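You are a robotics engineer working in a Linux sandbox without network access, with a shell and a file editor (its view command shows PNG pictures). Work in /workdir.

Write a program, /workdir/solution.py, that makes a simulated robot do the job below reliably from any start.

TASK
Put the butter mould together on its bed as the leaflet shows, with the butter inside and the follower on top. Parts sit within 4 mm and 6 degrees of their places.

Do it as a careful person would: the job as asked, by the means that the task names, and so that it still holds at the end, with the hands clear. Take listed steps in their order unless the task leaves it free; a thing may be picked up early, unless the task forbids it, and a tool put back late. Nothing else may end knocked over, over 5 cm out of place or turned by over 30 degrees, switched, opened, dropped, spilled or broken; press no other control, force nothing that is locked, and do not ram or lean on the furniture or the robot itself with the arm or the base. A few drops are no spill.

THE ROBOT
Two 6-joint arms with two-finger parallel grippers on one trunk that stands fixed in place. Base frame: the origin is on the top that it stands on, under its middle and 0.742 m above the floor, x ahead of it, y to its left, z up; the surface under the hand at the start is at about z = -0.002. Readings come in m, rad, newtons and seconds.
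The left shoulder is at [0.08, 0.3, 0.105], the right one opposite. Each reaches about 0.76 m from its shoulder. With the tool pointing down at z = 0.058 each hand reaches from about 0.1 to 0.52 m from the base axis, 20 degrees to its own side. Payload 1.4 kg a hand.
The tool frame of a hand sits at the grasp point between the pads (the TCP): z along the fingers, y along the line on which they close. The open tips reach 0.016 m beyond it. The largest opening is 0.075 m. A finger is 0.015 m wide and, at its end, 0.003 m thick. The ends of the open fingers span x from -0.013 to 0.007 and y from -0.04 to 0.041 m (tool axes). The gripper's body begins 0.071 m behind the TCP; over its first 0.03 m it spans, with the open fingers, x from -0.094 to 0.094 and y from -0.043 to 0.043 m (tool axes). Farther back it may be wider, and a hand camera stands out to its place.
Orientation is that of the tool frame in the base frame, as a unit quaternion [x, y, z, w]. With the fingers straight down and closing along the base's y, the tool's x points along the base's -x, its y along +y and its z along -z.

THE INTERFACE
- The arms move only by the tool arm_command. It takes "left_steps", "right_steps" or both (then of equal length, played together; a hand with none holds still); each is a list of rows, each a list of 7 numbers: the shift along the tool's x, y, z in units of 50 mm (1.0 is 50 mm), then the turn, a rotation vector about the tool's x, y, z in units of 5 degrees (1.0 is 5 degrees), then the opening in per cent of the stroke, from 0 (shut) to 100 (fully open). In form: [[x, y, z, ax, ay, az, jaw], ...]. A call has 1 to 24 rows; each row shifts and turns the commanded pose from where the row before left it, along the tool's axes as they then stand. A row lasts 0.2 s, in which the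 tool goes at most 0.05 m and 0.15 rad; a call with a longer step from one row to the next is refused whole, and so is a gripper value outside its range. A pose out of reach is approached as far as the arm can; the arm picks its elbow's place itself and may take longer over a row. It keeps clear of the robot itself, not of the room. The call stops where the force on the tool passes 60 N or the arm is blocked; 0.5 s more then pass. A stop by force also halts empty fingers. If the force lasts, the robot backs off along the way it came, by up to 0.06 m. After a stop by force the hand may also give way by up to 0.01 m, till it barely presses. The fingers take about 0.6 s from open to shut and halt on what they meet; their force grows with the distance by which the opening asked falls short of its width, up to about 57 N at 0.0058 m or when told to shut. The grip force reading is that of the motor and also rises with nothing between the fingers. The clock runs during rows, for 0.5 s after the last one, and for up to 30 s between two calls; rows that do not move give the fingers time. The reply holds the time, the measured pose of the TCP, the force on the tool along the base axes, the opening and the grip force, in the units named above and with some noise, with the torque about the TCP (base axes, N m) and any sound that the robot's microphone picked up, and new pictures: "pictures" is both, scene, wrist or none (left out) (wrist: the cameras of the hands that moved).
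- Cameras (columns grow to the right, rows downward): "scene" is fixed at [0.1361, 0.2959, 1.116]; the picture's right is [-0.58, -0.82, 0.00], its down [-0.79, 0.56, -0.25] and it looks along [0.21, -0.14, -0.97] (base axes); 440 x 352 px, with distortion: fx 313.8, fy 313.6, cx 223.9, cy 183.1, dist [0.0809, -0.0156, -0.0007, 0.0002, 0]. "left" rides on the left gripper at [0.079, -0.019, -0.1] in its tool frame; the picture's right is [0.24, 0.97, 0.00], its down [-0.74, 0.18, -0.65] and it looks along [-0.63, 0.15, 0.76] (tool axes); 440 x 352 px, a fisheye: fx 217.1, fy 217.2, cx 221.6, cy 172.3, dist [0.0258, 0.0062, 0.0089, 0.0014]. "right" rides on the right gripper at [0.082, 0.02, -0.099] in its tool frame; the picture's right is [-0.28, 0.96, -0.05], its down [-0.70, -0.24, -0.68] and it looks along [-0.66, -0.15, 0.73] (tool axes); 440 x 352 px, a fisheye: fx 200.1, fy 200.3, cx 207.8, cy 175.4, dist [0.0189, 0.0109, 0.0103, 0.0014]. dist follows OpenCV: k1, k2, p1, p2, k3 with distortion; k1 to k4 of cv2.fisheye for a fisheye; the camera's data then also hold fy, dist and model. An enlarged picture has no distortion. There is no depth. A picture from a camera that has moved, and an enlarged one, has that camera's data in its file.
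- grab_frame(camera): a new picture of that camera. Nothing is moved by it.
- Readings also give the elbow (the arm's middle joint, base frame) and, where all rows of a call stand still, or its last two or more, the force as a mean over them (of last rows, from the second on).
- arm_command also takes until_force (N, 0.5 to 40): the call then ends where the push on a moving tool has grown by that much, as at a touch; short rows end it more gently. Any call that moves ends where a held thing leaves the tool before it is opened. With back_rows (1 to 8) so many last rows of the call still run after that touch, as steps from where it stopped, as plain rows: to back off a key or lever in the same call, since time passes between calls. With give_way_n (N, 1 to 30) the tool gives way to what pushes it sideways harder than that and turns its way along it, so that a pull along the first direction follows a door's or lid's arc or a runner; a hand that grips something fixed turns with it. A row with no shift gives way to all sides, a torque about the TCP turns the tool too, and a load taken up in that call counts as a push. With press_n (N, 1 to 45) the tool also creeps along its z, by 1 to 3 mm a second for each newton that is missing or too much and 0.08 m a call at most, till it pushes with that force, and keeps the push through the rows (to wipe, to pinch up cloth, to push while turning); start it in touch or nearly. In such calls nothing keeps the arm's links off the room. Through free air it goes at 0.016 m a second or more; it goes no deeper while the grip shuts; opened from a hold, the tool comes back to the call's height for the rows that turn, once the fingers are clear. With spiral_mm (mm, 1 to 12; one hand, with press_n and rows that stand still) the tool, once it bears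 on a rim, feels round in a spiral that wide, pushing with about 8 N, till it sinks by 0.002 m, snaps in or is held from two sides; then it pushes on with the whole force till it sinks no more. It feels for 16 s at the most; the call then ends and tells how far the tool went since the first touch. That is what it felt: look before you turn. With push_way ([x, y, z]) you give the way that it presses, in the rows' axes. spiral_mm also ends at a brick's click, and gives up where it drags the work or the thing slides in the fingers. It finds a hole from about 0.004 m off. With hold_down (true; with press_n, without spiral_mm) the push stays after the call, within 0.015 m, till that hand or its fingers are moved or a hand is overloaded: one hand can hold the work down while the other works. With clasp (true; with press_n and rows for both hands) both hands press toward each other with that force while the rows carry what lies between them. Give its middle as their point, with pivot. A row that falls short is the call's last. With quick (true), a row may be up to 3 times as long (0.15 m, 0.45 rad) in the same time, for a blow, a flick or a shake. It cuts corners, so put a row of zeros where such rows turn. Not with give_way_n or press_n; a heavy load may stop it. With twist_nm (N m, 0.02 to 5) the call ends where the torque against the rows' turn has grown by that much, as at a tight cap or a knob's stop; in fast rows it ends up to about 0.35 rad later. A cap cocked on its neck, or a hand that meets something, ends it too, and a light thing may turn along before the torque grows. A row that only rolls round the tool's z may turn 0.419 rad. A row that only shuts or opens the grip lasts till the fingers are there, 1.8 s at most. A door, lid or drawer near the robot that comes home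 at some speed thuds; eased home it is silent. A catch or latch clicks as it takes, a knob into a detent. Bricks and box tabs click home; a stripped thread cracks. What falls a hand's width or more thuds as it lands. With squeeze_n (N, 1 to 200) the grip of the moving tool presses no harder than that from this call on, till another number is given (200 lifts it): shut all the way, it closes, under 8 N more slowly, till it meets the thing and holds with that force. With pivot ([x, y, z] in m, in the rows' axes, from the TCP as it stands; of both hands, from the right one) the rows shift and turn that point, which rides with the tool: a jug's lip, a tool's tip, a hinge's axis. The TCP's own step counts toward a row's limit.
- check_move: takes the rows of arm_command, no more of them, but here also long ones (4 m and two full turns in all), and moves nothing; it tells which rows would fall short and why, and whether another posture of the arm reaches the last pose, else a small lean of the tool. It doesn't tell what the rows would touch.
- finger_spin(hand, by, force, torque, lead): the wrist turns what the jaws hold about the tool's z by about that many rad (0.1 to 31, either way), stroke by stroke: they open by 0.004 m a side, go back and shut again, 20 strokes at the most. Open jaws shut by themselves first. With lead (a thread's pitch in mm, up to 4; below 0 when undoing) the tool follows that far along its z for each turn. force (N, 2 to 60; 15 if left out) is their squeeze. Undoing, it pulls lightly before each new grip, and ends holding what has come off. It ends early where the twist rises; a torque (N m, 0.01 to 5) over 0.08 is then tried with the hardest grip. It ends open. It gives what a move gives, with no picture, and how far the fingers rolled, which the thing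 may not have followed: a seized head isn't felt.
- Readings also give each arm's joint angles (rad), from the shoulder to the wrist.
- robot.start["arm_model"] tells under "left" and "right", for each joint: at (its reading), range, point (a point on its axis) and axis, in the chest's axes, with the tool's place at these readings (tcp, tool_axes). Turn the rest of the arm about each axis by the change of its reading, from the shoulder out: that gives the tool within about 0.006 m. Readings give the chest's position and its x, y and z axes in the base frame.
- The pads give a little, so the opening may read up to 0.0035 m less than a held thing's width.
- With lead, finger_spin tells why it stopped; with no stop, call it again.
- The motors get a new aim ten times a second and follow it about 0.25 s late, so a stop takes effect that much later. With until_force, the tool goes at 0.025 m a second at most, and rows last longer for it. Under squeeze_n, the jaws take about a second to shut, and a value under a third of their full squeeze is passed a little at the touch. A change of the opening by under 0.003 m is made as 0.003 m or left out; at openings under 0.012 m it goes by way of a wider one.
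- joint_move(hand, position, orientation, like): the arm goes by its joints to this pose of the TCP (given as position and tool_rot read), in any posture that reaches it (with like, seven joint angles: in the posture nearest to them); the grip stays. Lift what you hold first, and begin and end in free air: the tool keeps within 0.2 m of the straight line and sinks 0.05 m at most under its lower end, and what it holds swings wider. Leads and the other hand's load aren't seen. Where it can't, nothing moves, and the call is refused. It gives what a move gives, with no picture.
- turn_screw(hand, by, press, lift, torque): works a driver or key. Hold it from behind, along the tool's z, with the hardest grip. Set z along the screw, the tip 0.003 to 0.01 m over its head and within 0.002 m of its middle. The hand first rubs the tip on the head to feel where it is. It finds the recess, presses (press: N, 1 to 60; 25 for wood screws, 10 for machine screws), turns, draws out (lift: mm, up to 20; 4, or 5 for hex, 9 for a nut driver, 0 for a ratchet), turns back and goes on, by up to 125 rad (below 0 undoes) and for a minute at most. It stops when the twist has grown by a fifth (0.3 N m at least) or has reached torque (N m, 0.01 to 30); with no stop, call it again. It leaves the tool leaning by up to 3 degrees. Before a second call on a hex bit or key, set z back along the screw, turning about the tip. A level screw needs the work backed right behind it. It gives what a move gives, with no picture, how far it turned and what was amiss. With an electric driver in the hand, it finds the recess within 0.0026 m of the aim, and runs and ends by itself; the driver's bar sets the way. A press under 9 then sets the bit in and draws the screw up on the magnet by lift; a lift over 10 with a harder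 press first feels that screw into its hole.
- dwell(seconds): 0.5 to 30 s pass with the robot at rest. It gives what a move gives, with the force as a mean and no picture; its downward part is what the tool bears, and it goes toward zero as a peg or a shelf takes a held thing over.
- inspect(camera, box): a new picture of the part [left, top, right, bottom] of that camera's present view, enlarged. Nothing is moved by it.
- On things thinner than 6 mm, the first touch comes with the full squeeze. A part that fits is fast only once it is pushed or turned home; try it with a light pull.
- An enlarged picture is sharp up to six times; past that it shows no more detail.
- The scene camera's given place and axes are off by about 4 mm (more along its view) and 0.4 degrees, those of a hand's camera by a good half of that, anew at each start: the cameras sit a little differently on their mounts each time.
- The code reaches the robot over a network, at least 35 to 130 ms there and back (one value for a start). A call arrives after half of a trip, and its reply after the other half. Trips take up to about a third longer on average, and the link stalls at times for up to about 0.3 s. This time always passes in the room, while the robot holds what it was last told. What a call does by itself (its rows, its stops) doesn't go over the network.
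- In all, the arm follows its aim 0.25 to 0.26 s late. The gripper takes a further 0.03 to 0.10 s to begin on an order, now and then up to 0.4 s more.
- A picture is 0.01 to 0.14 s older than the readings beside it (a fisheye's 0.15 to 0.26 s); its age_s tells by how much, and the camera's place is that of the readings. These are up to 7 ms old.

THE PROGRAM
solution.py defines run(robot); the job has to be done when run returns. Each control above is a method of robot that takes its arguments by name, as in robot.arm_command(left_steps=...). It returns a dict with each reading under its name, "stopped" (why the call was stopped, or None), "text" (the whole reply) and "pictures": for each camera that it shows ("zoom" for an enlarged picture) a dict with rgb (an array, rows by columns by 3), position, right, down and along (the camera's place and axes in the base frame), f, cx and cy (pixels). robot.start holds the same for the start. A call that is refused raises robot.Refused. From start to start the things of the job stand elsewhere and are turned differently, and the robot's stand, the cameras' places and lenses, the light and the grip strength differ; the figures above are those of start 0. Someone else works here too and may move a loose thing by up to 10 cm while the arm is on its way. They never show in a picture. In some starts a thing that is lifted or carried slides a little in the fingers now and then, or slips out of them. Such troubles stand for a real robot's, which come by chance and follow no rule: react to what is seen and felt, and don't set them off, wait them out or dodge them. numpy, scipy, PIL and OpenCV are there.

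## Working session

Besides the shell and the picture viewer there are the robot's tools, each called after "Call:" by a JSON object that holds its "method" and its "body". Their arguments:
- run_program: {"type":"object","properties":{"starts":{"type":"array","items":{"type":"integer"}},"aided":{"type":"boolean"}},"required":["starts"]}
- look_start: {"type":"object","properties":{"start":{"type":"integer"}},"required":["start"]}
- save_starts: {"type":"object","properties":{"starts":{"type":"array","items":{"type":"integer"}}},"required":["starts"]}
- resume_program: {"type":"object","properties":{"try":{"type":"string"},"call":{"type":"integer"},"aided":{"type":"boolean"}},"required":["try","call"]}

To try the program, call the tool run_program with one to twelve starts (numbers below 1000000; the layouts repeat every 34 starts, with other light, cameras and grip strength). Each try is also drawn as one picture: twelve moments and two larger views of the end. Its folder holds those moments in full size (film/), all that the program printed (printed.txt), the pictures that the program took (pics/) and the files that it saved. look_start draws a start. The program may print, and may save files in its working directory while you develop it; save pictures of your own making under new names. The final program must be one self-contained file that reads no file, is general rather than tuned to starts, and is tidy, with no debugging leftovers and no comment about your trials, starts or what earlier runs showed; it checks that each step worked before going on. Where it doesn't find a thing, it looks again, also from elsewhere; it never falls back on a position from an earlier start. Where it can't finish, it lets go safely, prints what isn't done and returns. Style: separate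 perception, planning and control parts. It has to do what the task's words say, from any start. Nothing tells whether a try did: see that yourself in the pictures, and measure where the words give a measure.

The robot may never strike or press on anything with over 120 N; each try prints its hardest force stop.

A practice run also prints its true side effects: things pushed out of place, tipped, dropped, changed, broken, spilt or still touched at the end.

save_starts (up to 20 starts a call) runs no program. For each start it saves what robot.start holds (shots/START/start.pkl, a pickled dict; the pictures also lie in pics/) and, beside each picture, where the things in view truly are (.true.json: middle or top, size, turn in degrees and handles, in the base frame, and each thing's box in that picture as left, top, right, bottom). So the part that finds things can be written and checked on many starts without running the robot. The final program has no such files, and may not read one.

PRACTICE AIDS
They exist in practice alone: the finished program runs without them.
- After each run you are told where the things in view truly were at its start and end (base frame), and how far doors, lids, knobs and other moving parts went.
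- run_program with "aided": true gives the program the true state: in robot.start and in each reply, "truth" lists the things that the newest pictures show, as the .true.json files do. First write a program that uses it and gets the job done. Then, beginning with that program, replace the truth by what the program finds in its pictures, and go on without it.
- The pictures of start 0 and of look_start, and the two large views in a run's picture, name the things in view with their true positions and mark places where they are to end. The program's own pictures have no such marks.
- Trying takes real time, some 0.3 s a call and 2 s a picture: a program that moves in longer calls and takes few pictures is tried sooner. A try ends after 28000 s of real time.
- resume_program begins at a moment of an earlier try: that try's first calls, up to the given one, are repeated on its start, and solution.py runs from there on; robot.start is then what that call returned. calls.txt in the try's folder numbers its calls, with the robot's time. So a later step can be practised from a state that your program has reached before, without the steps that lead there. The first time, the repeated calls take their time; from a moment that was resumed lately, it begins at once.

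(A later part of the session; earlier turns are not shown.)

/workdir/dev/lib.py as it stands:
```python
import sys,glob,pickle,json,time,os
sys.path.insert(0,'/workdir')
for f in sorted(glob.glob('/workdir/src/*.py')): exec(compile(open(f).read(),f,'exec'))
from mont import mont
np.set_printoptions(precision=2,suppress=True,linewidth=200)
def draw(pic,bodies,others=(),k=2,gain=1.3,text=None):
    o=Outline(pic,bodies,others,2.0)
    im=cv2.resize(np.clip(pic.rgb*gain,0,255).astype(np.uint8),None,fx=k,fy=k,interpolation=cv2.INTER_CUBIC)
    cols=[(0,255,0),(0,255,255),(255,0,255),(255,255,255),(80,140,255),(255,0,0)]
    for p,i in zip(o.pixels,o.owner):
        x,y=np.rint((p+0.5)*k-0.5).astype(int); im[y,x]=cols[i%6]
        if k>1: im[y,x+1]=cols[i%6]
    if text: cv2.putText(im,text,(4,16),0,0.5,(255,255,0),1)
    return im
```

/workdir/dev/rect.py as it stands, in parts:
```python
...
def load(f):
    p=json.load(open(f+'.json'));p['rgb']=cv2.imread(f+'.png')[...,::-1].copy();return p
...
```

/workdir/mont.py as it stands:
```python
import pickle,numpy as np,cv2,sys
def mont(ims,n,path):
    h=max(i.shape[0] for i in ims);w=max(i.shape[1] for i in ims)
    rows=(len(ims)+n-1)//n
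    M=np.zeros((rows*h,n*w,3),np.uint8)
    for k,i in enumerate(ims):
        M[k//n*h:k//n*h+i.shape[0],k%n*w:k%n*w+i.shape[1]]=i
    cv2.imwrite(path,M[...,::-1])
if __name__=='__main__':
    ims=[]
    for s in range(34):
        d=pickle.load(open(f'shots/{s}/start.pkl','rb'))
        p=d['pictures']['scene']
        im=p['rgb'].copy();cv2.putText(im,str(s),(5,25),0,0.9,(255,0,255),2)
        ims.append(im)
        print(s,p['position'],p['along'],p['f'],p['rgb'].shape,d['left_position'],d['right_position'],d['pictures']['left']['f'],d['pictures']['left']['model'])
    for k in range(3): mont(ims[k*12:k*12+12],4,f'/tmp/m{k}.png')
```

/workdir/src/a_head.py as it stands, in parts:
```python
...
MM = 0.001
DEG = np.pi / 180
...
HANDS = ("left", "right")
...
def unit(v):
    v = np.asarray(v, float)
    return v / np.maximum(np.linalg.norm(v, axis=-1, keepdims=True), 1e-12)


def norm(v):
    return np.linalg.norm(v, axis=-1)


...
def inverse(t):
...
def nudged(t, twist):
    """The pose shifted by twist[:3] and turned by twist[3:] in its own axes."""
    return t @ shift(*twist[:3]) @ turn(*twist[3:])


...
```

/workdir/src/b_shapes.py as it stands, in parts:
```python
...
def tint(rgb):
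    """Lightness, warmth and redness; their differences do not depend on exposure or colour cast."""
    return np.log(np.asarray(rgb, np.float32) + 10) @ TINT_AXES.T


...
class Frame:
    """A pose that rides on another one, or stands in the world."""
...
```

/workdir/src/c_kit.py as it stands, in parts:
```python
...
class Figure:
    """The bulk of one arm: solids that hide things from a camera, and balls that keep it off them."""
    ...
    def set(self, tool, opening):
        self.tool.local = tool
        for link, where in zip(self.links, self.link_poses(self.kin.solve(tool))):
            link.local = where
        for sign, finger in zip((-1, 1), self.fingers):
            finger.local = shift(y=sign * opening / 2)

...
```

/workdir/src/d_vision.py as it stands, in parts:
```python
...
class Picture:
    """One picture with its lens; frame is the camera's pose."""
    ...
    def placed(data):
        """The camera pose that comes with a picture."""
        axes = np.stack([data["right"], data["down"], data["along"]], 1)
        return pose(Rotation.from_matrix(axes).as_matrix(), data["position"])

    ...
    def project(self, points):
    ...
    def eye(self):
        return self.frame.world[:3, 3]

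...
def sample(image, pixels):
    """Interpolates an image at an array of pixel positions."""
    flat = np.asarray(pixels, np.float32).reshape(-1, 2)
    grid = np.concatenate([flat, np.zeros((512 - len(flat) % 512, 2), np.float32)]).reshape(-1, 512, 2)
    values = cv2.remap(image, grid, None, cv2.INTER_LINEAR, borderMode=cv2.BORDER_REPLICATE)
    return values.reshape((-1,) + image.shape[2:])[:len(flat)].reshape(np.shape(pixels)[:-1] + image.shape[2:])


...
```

View /tmp/a.png

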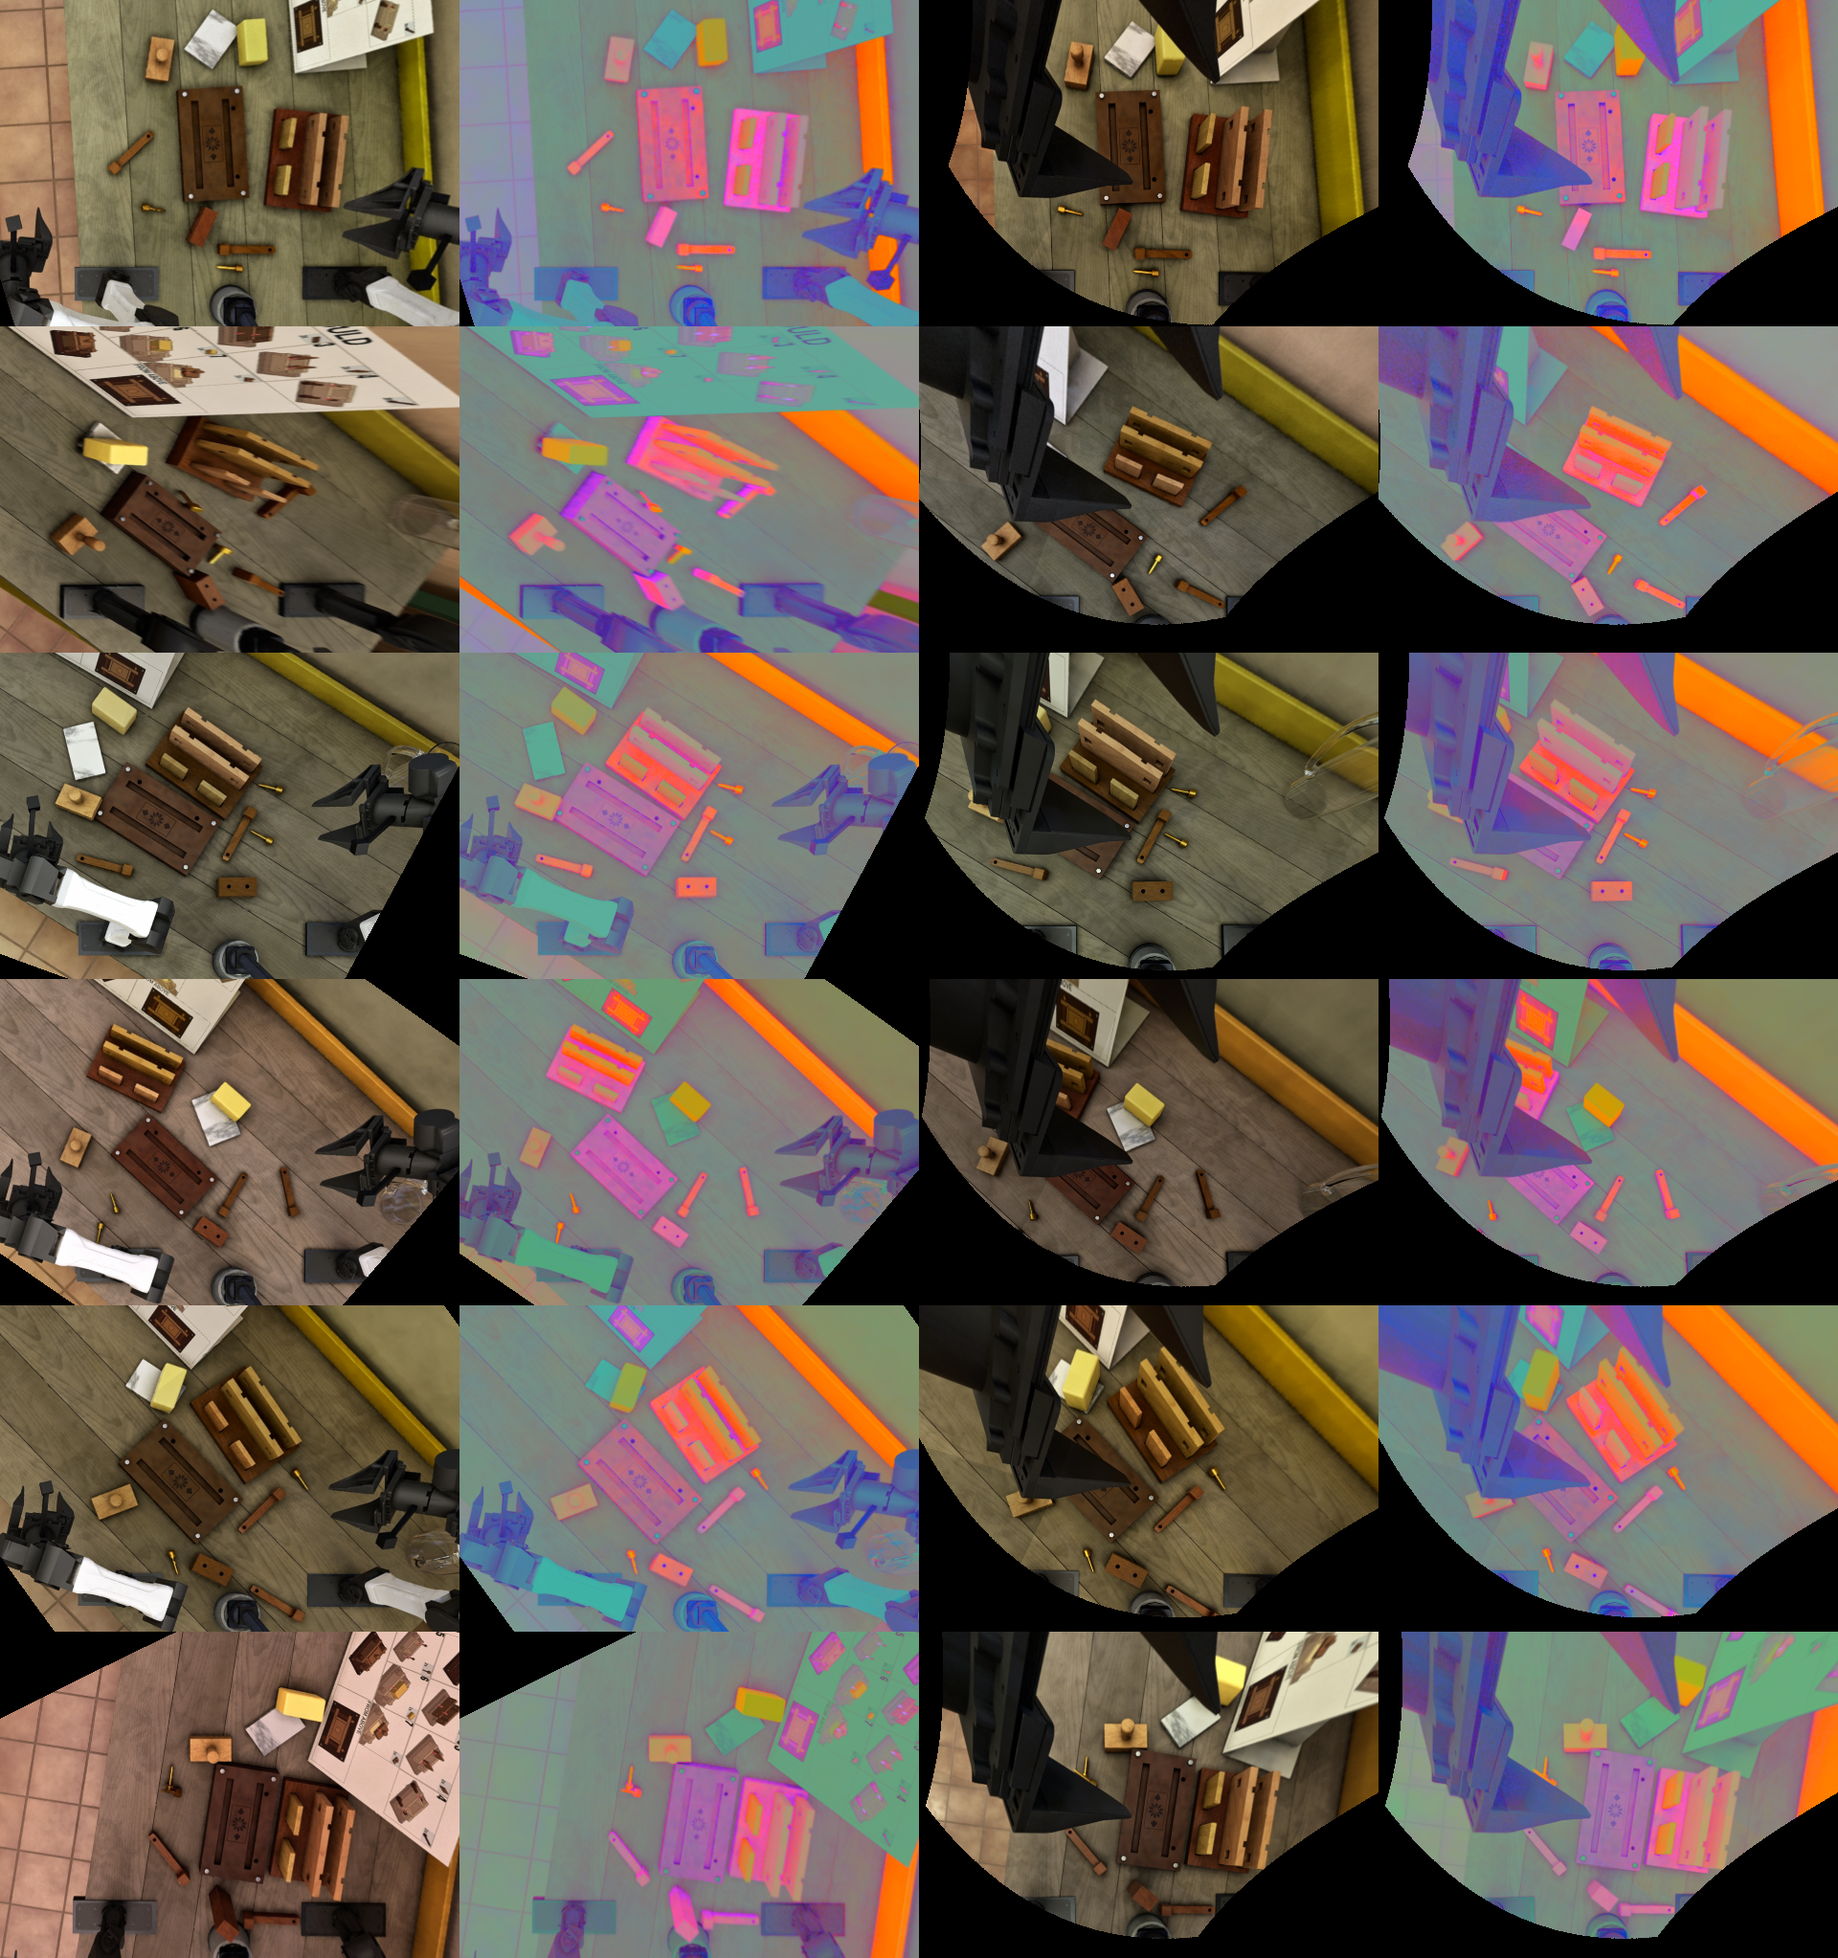

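```bash
cd /workdir && python - <<'E'
import json,glob
for s in (5,7,20,24,30,13):
    for t in json.load(open(f'shots/{s}/pics/000_scene.true.json'))['things']:
        if t['name'] in('butter mould leaflet','marble slab','long mould side'): print(s,t['name'],t['size'],t['tilt'],t['foot_top_z'],end=' | ')
    print()
E
cat > /tmp/t.py <<'E'
exec(open('/workdir/dev/lib.py').read())
ims=[]
for s,k,box in ((133,0,None),(131,0,None),(110,1,None),(107,1,None)):
    log,st,f=pickle.load(open(f'runs/010_start{s}/log.pkl','rb'))
    ims.append(cv2.resize(cv2.imdecode(log[k]['pic']['rgb'],1),None,fx=.4,fy=.4,interpolation=cv2.INTER_AREA))
    ims.append(np.clip((f[s%2]['pic']['rgb']/255)**.6*255,0,255).astype(np.uint8))
mont(ims,4,'/tmp/a.png')
E
python /tmp/t.py
```

```text
5 long mould side [0.214, 0.016, 0.067] 0 [-0.004, 0.063] | 5 long mould side [0.214, 0.016, 0.067] 0 [-0.004, 0.063] | 5 marble slab [0.129, 0.092, 0.008] 0 [-0.009, -0.001] | 5 butter mould leaflet [0.388, 0.178, 0.245] 0 [-0.009, 0.236] | 
7 long mould side [0.198, 0.015, 0.062] 0 [0.0, 0.062] | 7 long mould side [0.198, 0.015, 0.062] 0 [0.0, 0.062] | 7 marble slab [0.124, 0.089, 0.007] 0 [-0.005, 0.002] | 7 butter mould leaflet [0.438, 0.201, 0.277] 0 [-0.005, 0.272] | 
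20 long mould side [0.214, 0.016, 0.067] 0 [0.001, 0.068] | 20 long mould side [0.214, 0.016, 0.067] 0 [0.001, 0.068] | 20 marble slab [0.14, 0.081, 0.008] 0 [-0.004, 0.005] | 20 butter mould leaflet [0.417, 0.191, 0.263] 0 [-0.004, 0.259] | 
24 long mould side [0.196, 0.015, 0.062] 0 [0.004, 0.066] | 24 long mould side [0.196, 0.015, 0.062] 0 [0.004, 0.066] | 24 butter mould leaflet [0.432, 0.198, 0.273] 0 [0.0, 0.273] | 24 marble slab [0.135, 0.086, 0.008] 0 [0.0, 0.008] | 
30 long mould side [0.221, 0.017, 0.07] 0 [0.003, 0.072] | 30 long mould side [0.221, 0.017, 0.07] 0 [0.003, 0.072] | 30 marble slab [0.133, 0.085, 0.008] 0 [-0.002, 0.006] | 30 butter mould leaflet [0.429, 0.197, 0.271] 0 [-0.002, 0.269] | 
13 long mould side [0.217, 0.016, 0.068] 0 [0.004, 0.072] | 13 long mould side [0.217, 0.016, 0.068] 0 [0.004, 0.072] | 13 marble slab [0.123, 0.093, 0.008] 0 [-0.001, 0.008] | 13 butter mould leaflet [0.413, 0.189, 0.261] 0 [-0.001, 0.26] | 
```

View /tmp/a.png

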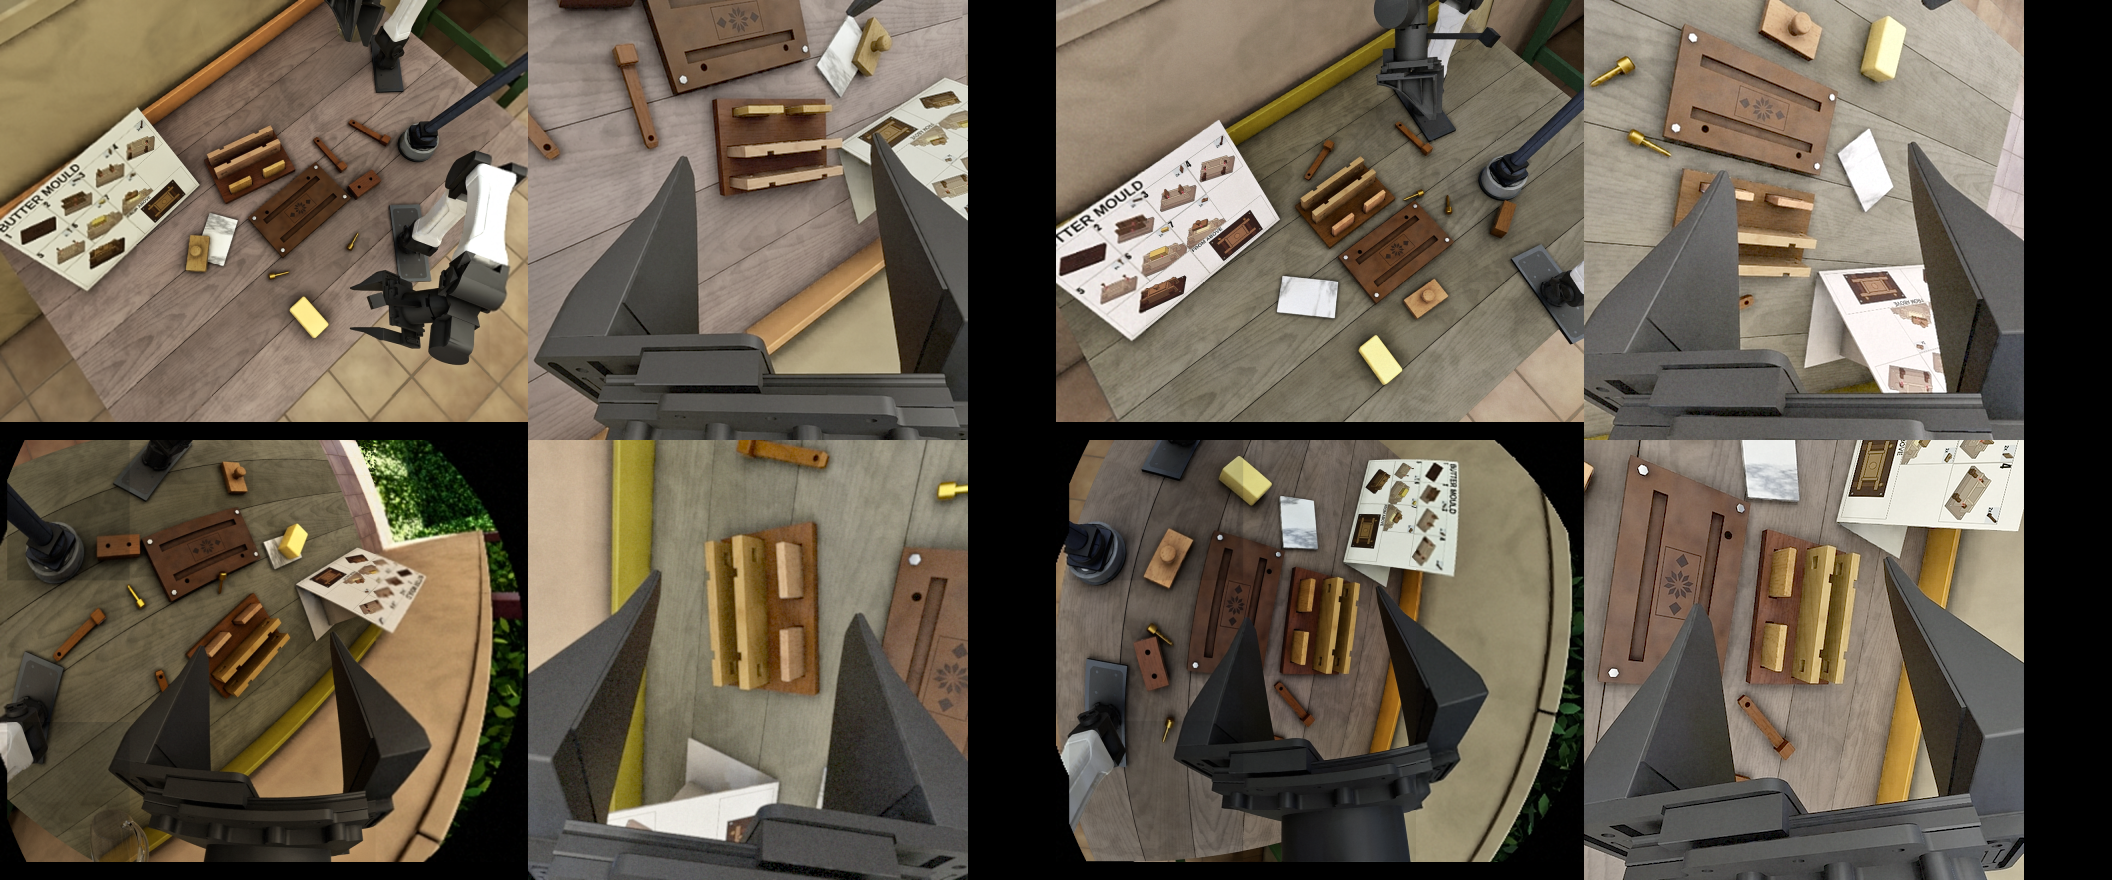

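```bash
cd /workdir && cat > dev/fingers.py <<'E'
exec(open('/workdir/dev/lib.py').read())
from scipy.optimize import least_squares
D=[]
for f in sorted(glob.glob('runs/010_*/log.pkl')):
    for l in pickle.load(open(f,'rb'))[2]:
        M=inverse(l['read'])@Picture.placed(l['pic']);p=Picture(l['pic'],Frame(M))
        t=tint(cv2.GaussianBlur(p.smooth,(0,0),.6))
        ref=np.median(t[415:435,200:260].reshape(-1,3),0)
        D.append((p,M,l['width'],t-ref,l['cam']))
ims=[]
for sign in(-1,1):
  for h in HANDS:
    acc=[]
    for p,M,w,t,c in D:
        if c!=h: continue
        X,Z=np.meshgrid(np.arange(-60,30,.2),np.arange(30,-70,-.2))
        acc.append(sample(p.smooth,p.project(np.stack([X,0*X+sign*w*500,Z],-1)*MM)))
    im=np.clip((np.median(acc,0)/255)**.5*300,0,255).astype(np.uint8)
    for k in range(-60,31,10): 
        for j in range(-70,31,10): cv2.circle(im,(int((k+60)*5),int((30-j)*5)),1+(k==j==0),(255,0,0),-1)
    F=Figure.FINGER
    cv2.polylines(im,[np.int32([((x+60)*5,(30-z)*5) for z,x in list(F[:,[0,1]])+list(F[::-1][:,[0,2]])])],True,(0,255,0))
    ims.append(im)
for p,M,w,t,c in D[:4]:
    F=Figure(c,M);F.set(np.eye(4),w);ims.append(draw(p,F.fingers,[],1,2.))
mont(ims,4,'/tmp/a.png')
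print(np.array([M[:3,3]/MM for p,M,w,t,c in D]).T,[d[2] for d in D][:4])
E
python dev/fingers.py
```

```text
[[  82.94   87.06   79.15   77.52   79.     83.08   81.96   73.67   79.02   83.06   79.71   78.73   82.4    79.92   81.05   84.77   89.07   75.48   81.41   77.18   84.56   82.2    79.58   82.79]
 [ -19.76   17.73  -17.48   16.73  -15.77   14.51  -18.44   14.6   -18.31   16.02  -17.07   19.26  -21.4    13.8   -21.85   12.53  -13.63   19.5   -21.8    19.1   -18.38    9.53  -19.62   19.54]
 [-100.22  -99.06  -95.64  -96.21  -96.55  -98.09  -97.7   -94.27  -95.25  -94.18  -99.87  -96.2   -99.13  -96.98  -99.41  -99.75  -99.46  -96.69  -99.02  -97.78  -98.66  -99.77  -94.11  -95.19]] [0.075, 0.075, 0.075, 0.075]
```

View /tmp/a.png

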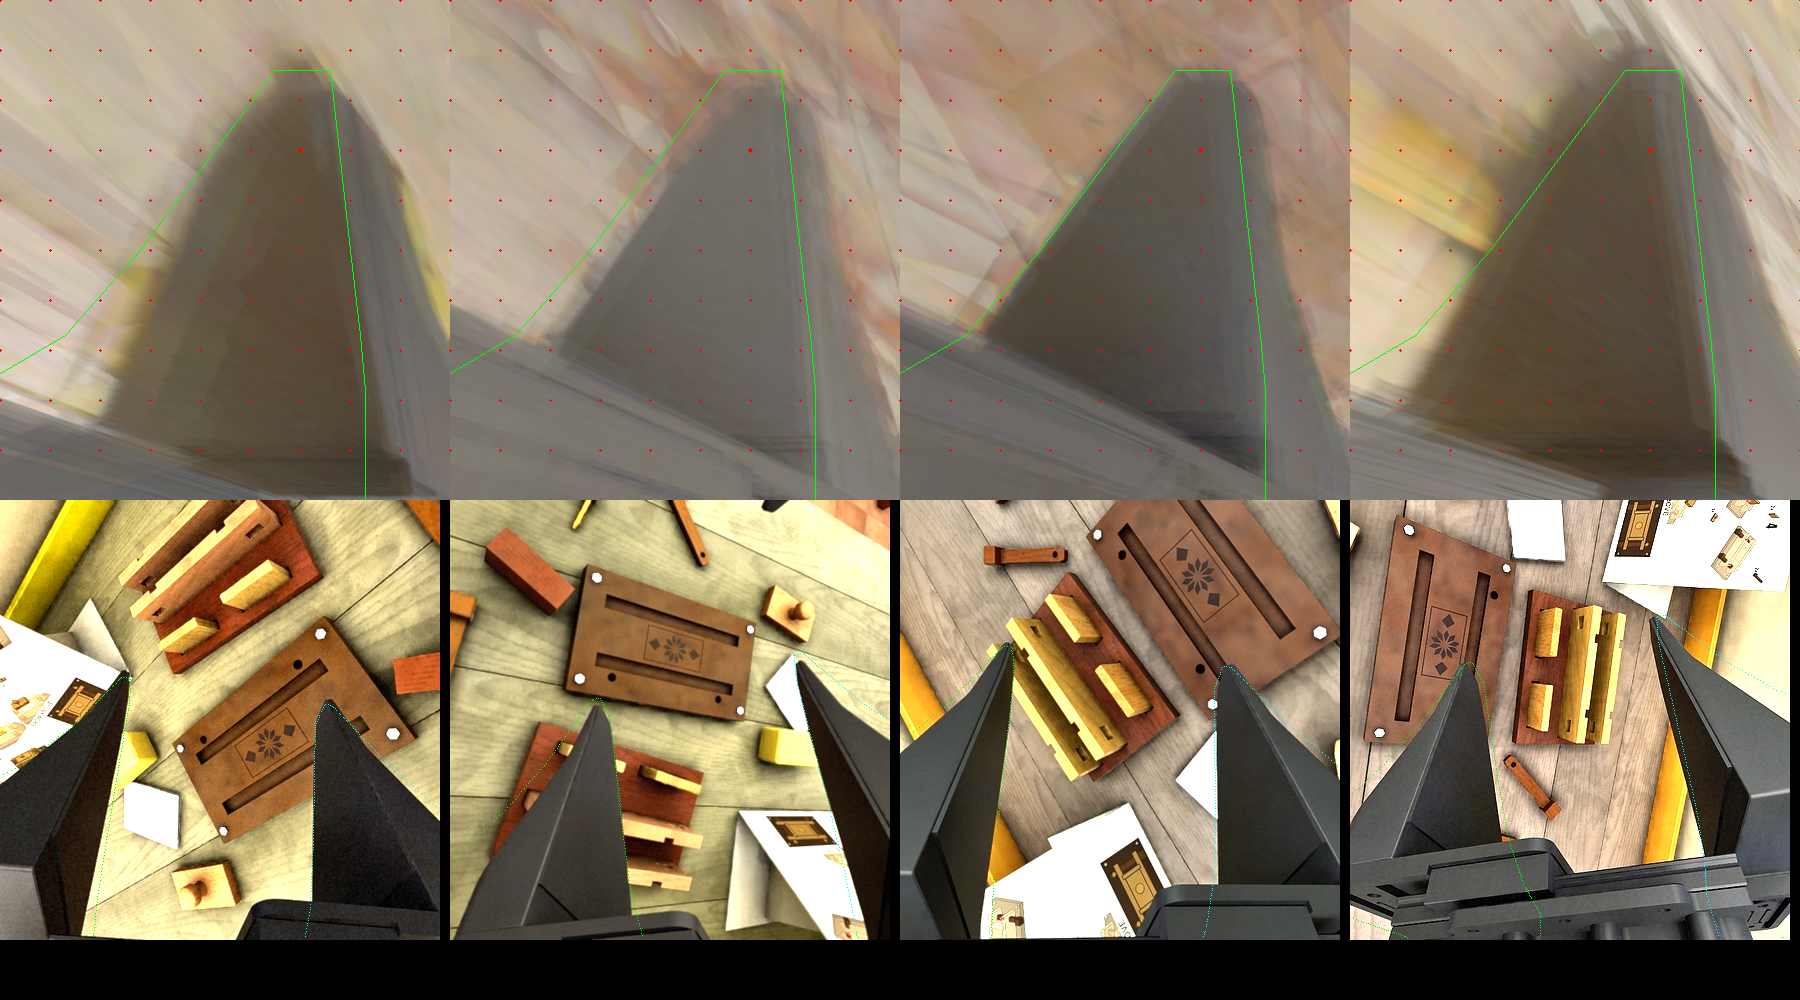

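```bash
cd /workdir && python - <<'E'
s=open('dev/fingers.py').read()
s=s[:s.index('ims=[]')]+'''
V0=np.array([(-47,1,-37),(-32,.7,-20),(-17,.3,0),(-7,0,13),(-2,0.3,16),(3,2,16),(6,3.5,12),(7,6,0),(8,10,-15),(9,16,-30)],float)
sig=np.array([(6,2,.01)]*3+[(3,.3,.01),(2,1,.3),(2,1,.3),(1,2,.01)]+[(3,4,.01)]*3)
def pts(V,w):
    out=[];tan=[]
    for sg in(-1,1):
        W=(V+(0,w*500,0))*(1,sg,1)*MM
        for i in range(len(V)-1):
            n=max(2,int(norm(V0[i+1]-V0[i])/1.5));s=(np.arange(n)[:,None]+.5)/n
            out.append(W[i]+s*(W[i+1]-W[i]));tan.append(np.tile(unit(W[i+1]-W[i])*sg,(n,1)))
    return np.concatenate(out),np.concatenate(tan)
S=np.array([1.4*MM,1.4*MM,2.4*MM,.15*DEG,.15*DEG,.15*DEG])
x=np.zeros(V0.size+6*len(D))
def proj(x,i,tan=False):
    p,M,w,t,c=D[i];p.frame.local=nudged(M,x[V0.size+6*i:][:6]*S);P,T=pts(V0+x[:V0.size].reshape(-1,3)*sig,w)
    u=p.project(P)
    return (u,unit(p.project(P+1e-4*T)-u)[:,::-1]*(1,-1)) if tan else u
for reach in (18,12,8,5,4):
    obs=[]
    for i,d in enumerate(D):
        u,n=proj(x,i,True);st=np.arange(-reach,reach+.1,.25)
        v=sample(d[0].smooth,u[:,None]+st[:,None]*n[:,None]).sum(2);g=np.gradient(v,axis=1)
        if i==0 and reach==18: SG=np.sign(g.sum())
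        g=g*SG;dark=np.maximum.accumulate(v,1) if SG>0 else np.maximum.accumulate(v[:,::-1],1)[:,::-1]
        dark=np.roll(dark,int(SG)*8,1)
        k=(g/(dark+30)**1.5).argmax(1);obs.append((u+st[k,None]*n,n))
    f=lambda x:np.concatenate([np.arcsinh(((proj(x,i)-o[0])*o[1]).sum(1)*2)*.3 for i,o in enumerate(obs)]+[x])
    for it in range(4):
        r=f(x);J=np.zeros((len(r),len(x)));m=len(obs[0][0])
        for k in range(V0.size): e=x*0;e[k]=1e-3;J[:,k]=(f(x+e)-r)/1e-3
        for k in range(6):
            e=x*0;e[V0.size+k::6]=1e-3;d=(f(x+e)-r)/1e-3
            for i in range(len(D)): J[i*m:i*m+m,V0.size+6*i+k]=d[i*m:i*m+m]
        J[-len(x):]=np.eye(len(x));x=x-.7*np.linalg.lstsq(J,r)[0]
    print(reach,np.median(abs(np.sinh(r[:-len(x)]/.3)/2)))
print(V0+x[:V0.size].reshape(-1,3)*sig);E=x[V0.size:].reshape(-1,6)*S/[MM,MM,MM,DEG,DEG,DEG];print(E.std(0),E[::2].mean(0),E[1::2].mean(0))
ims=[]
for i in range(4):
    im=cv2.resize(np.clip(D[i][0].rgb*2.,0,255).astype(np.uint8),None,fx=2,fy=2)
    for u in proj(x,i): cv2.circle(im,tuple(np.int32(np.rint(u*2+.5))),1,(0,255,0),-1)
    ims.append(im[200:700])
mont(ims,2,'/tmp/a.png')
'''
open('dev/fingers.py','w').write(s)
E
python dev/fingers.py
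```

```text
18 0.40763375085574294
12 0.27525868296151434
8 0.2510254366567387
5 0.24635504146554849
4 0.24830331459001823
[[-48.9    1.79 -37.  ]
 [-33.89   0.79 -20.  ]
 [-16.13  -0.36   0.  ]
 [ -4.97  -0.28  13.  ]
 [ -1.42  -0.07  15.81]
 [  6.24   0.29  15.93]
 [  8.49   1.98  12.  ]
 [  7.74   4.55  -0.  ]
 [  8.3    7.13 -15.  ]
 [  8.08  13.84 -30.  ]]
[1.22 1.13 2.67 0.04 0.04 0.07] [ 0.47  0.66 -0.26 -0.   -0.   -0.05] [ 1.11  0.19 -0.63 -0.01  0.02  0.  ]
```

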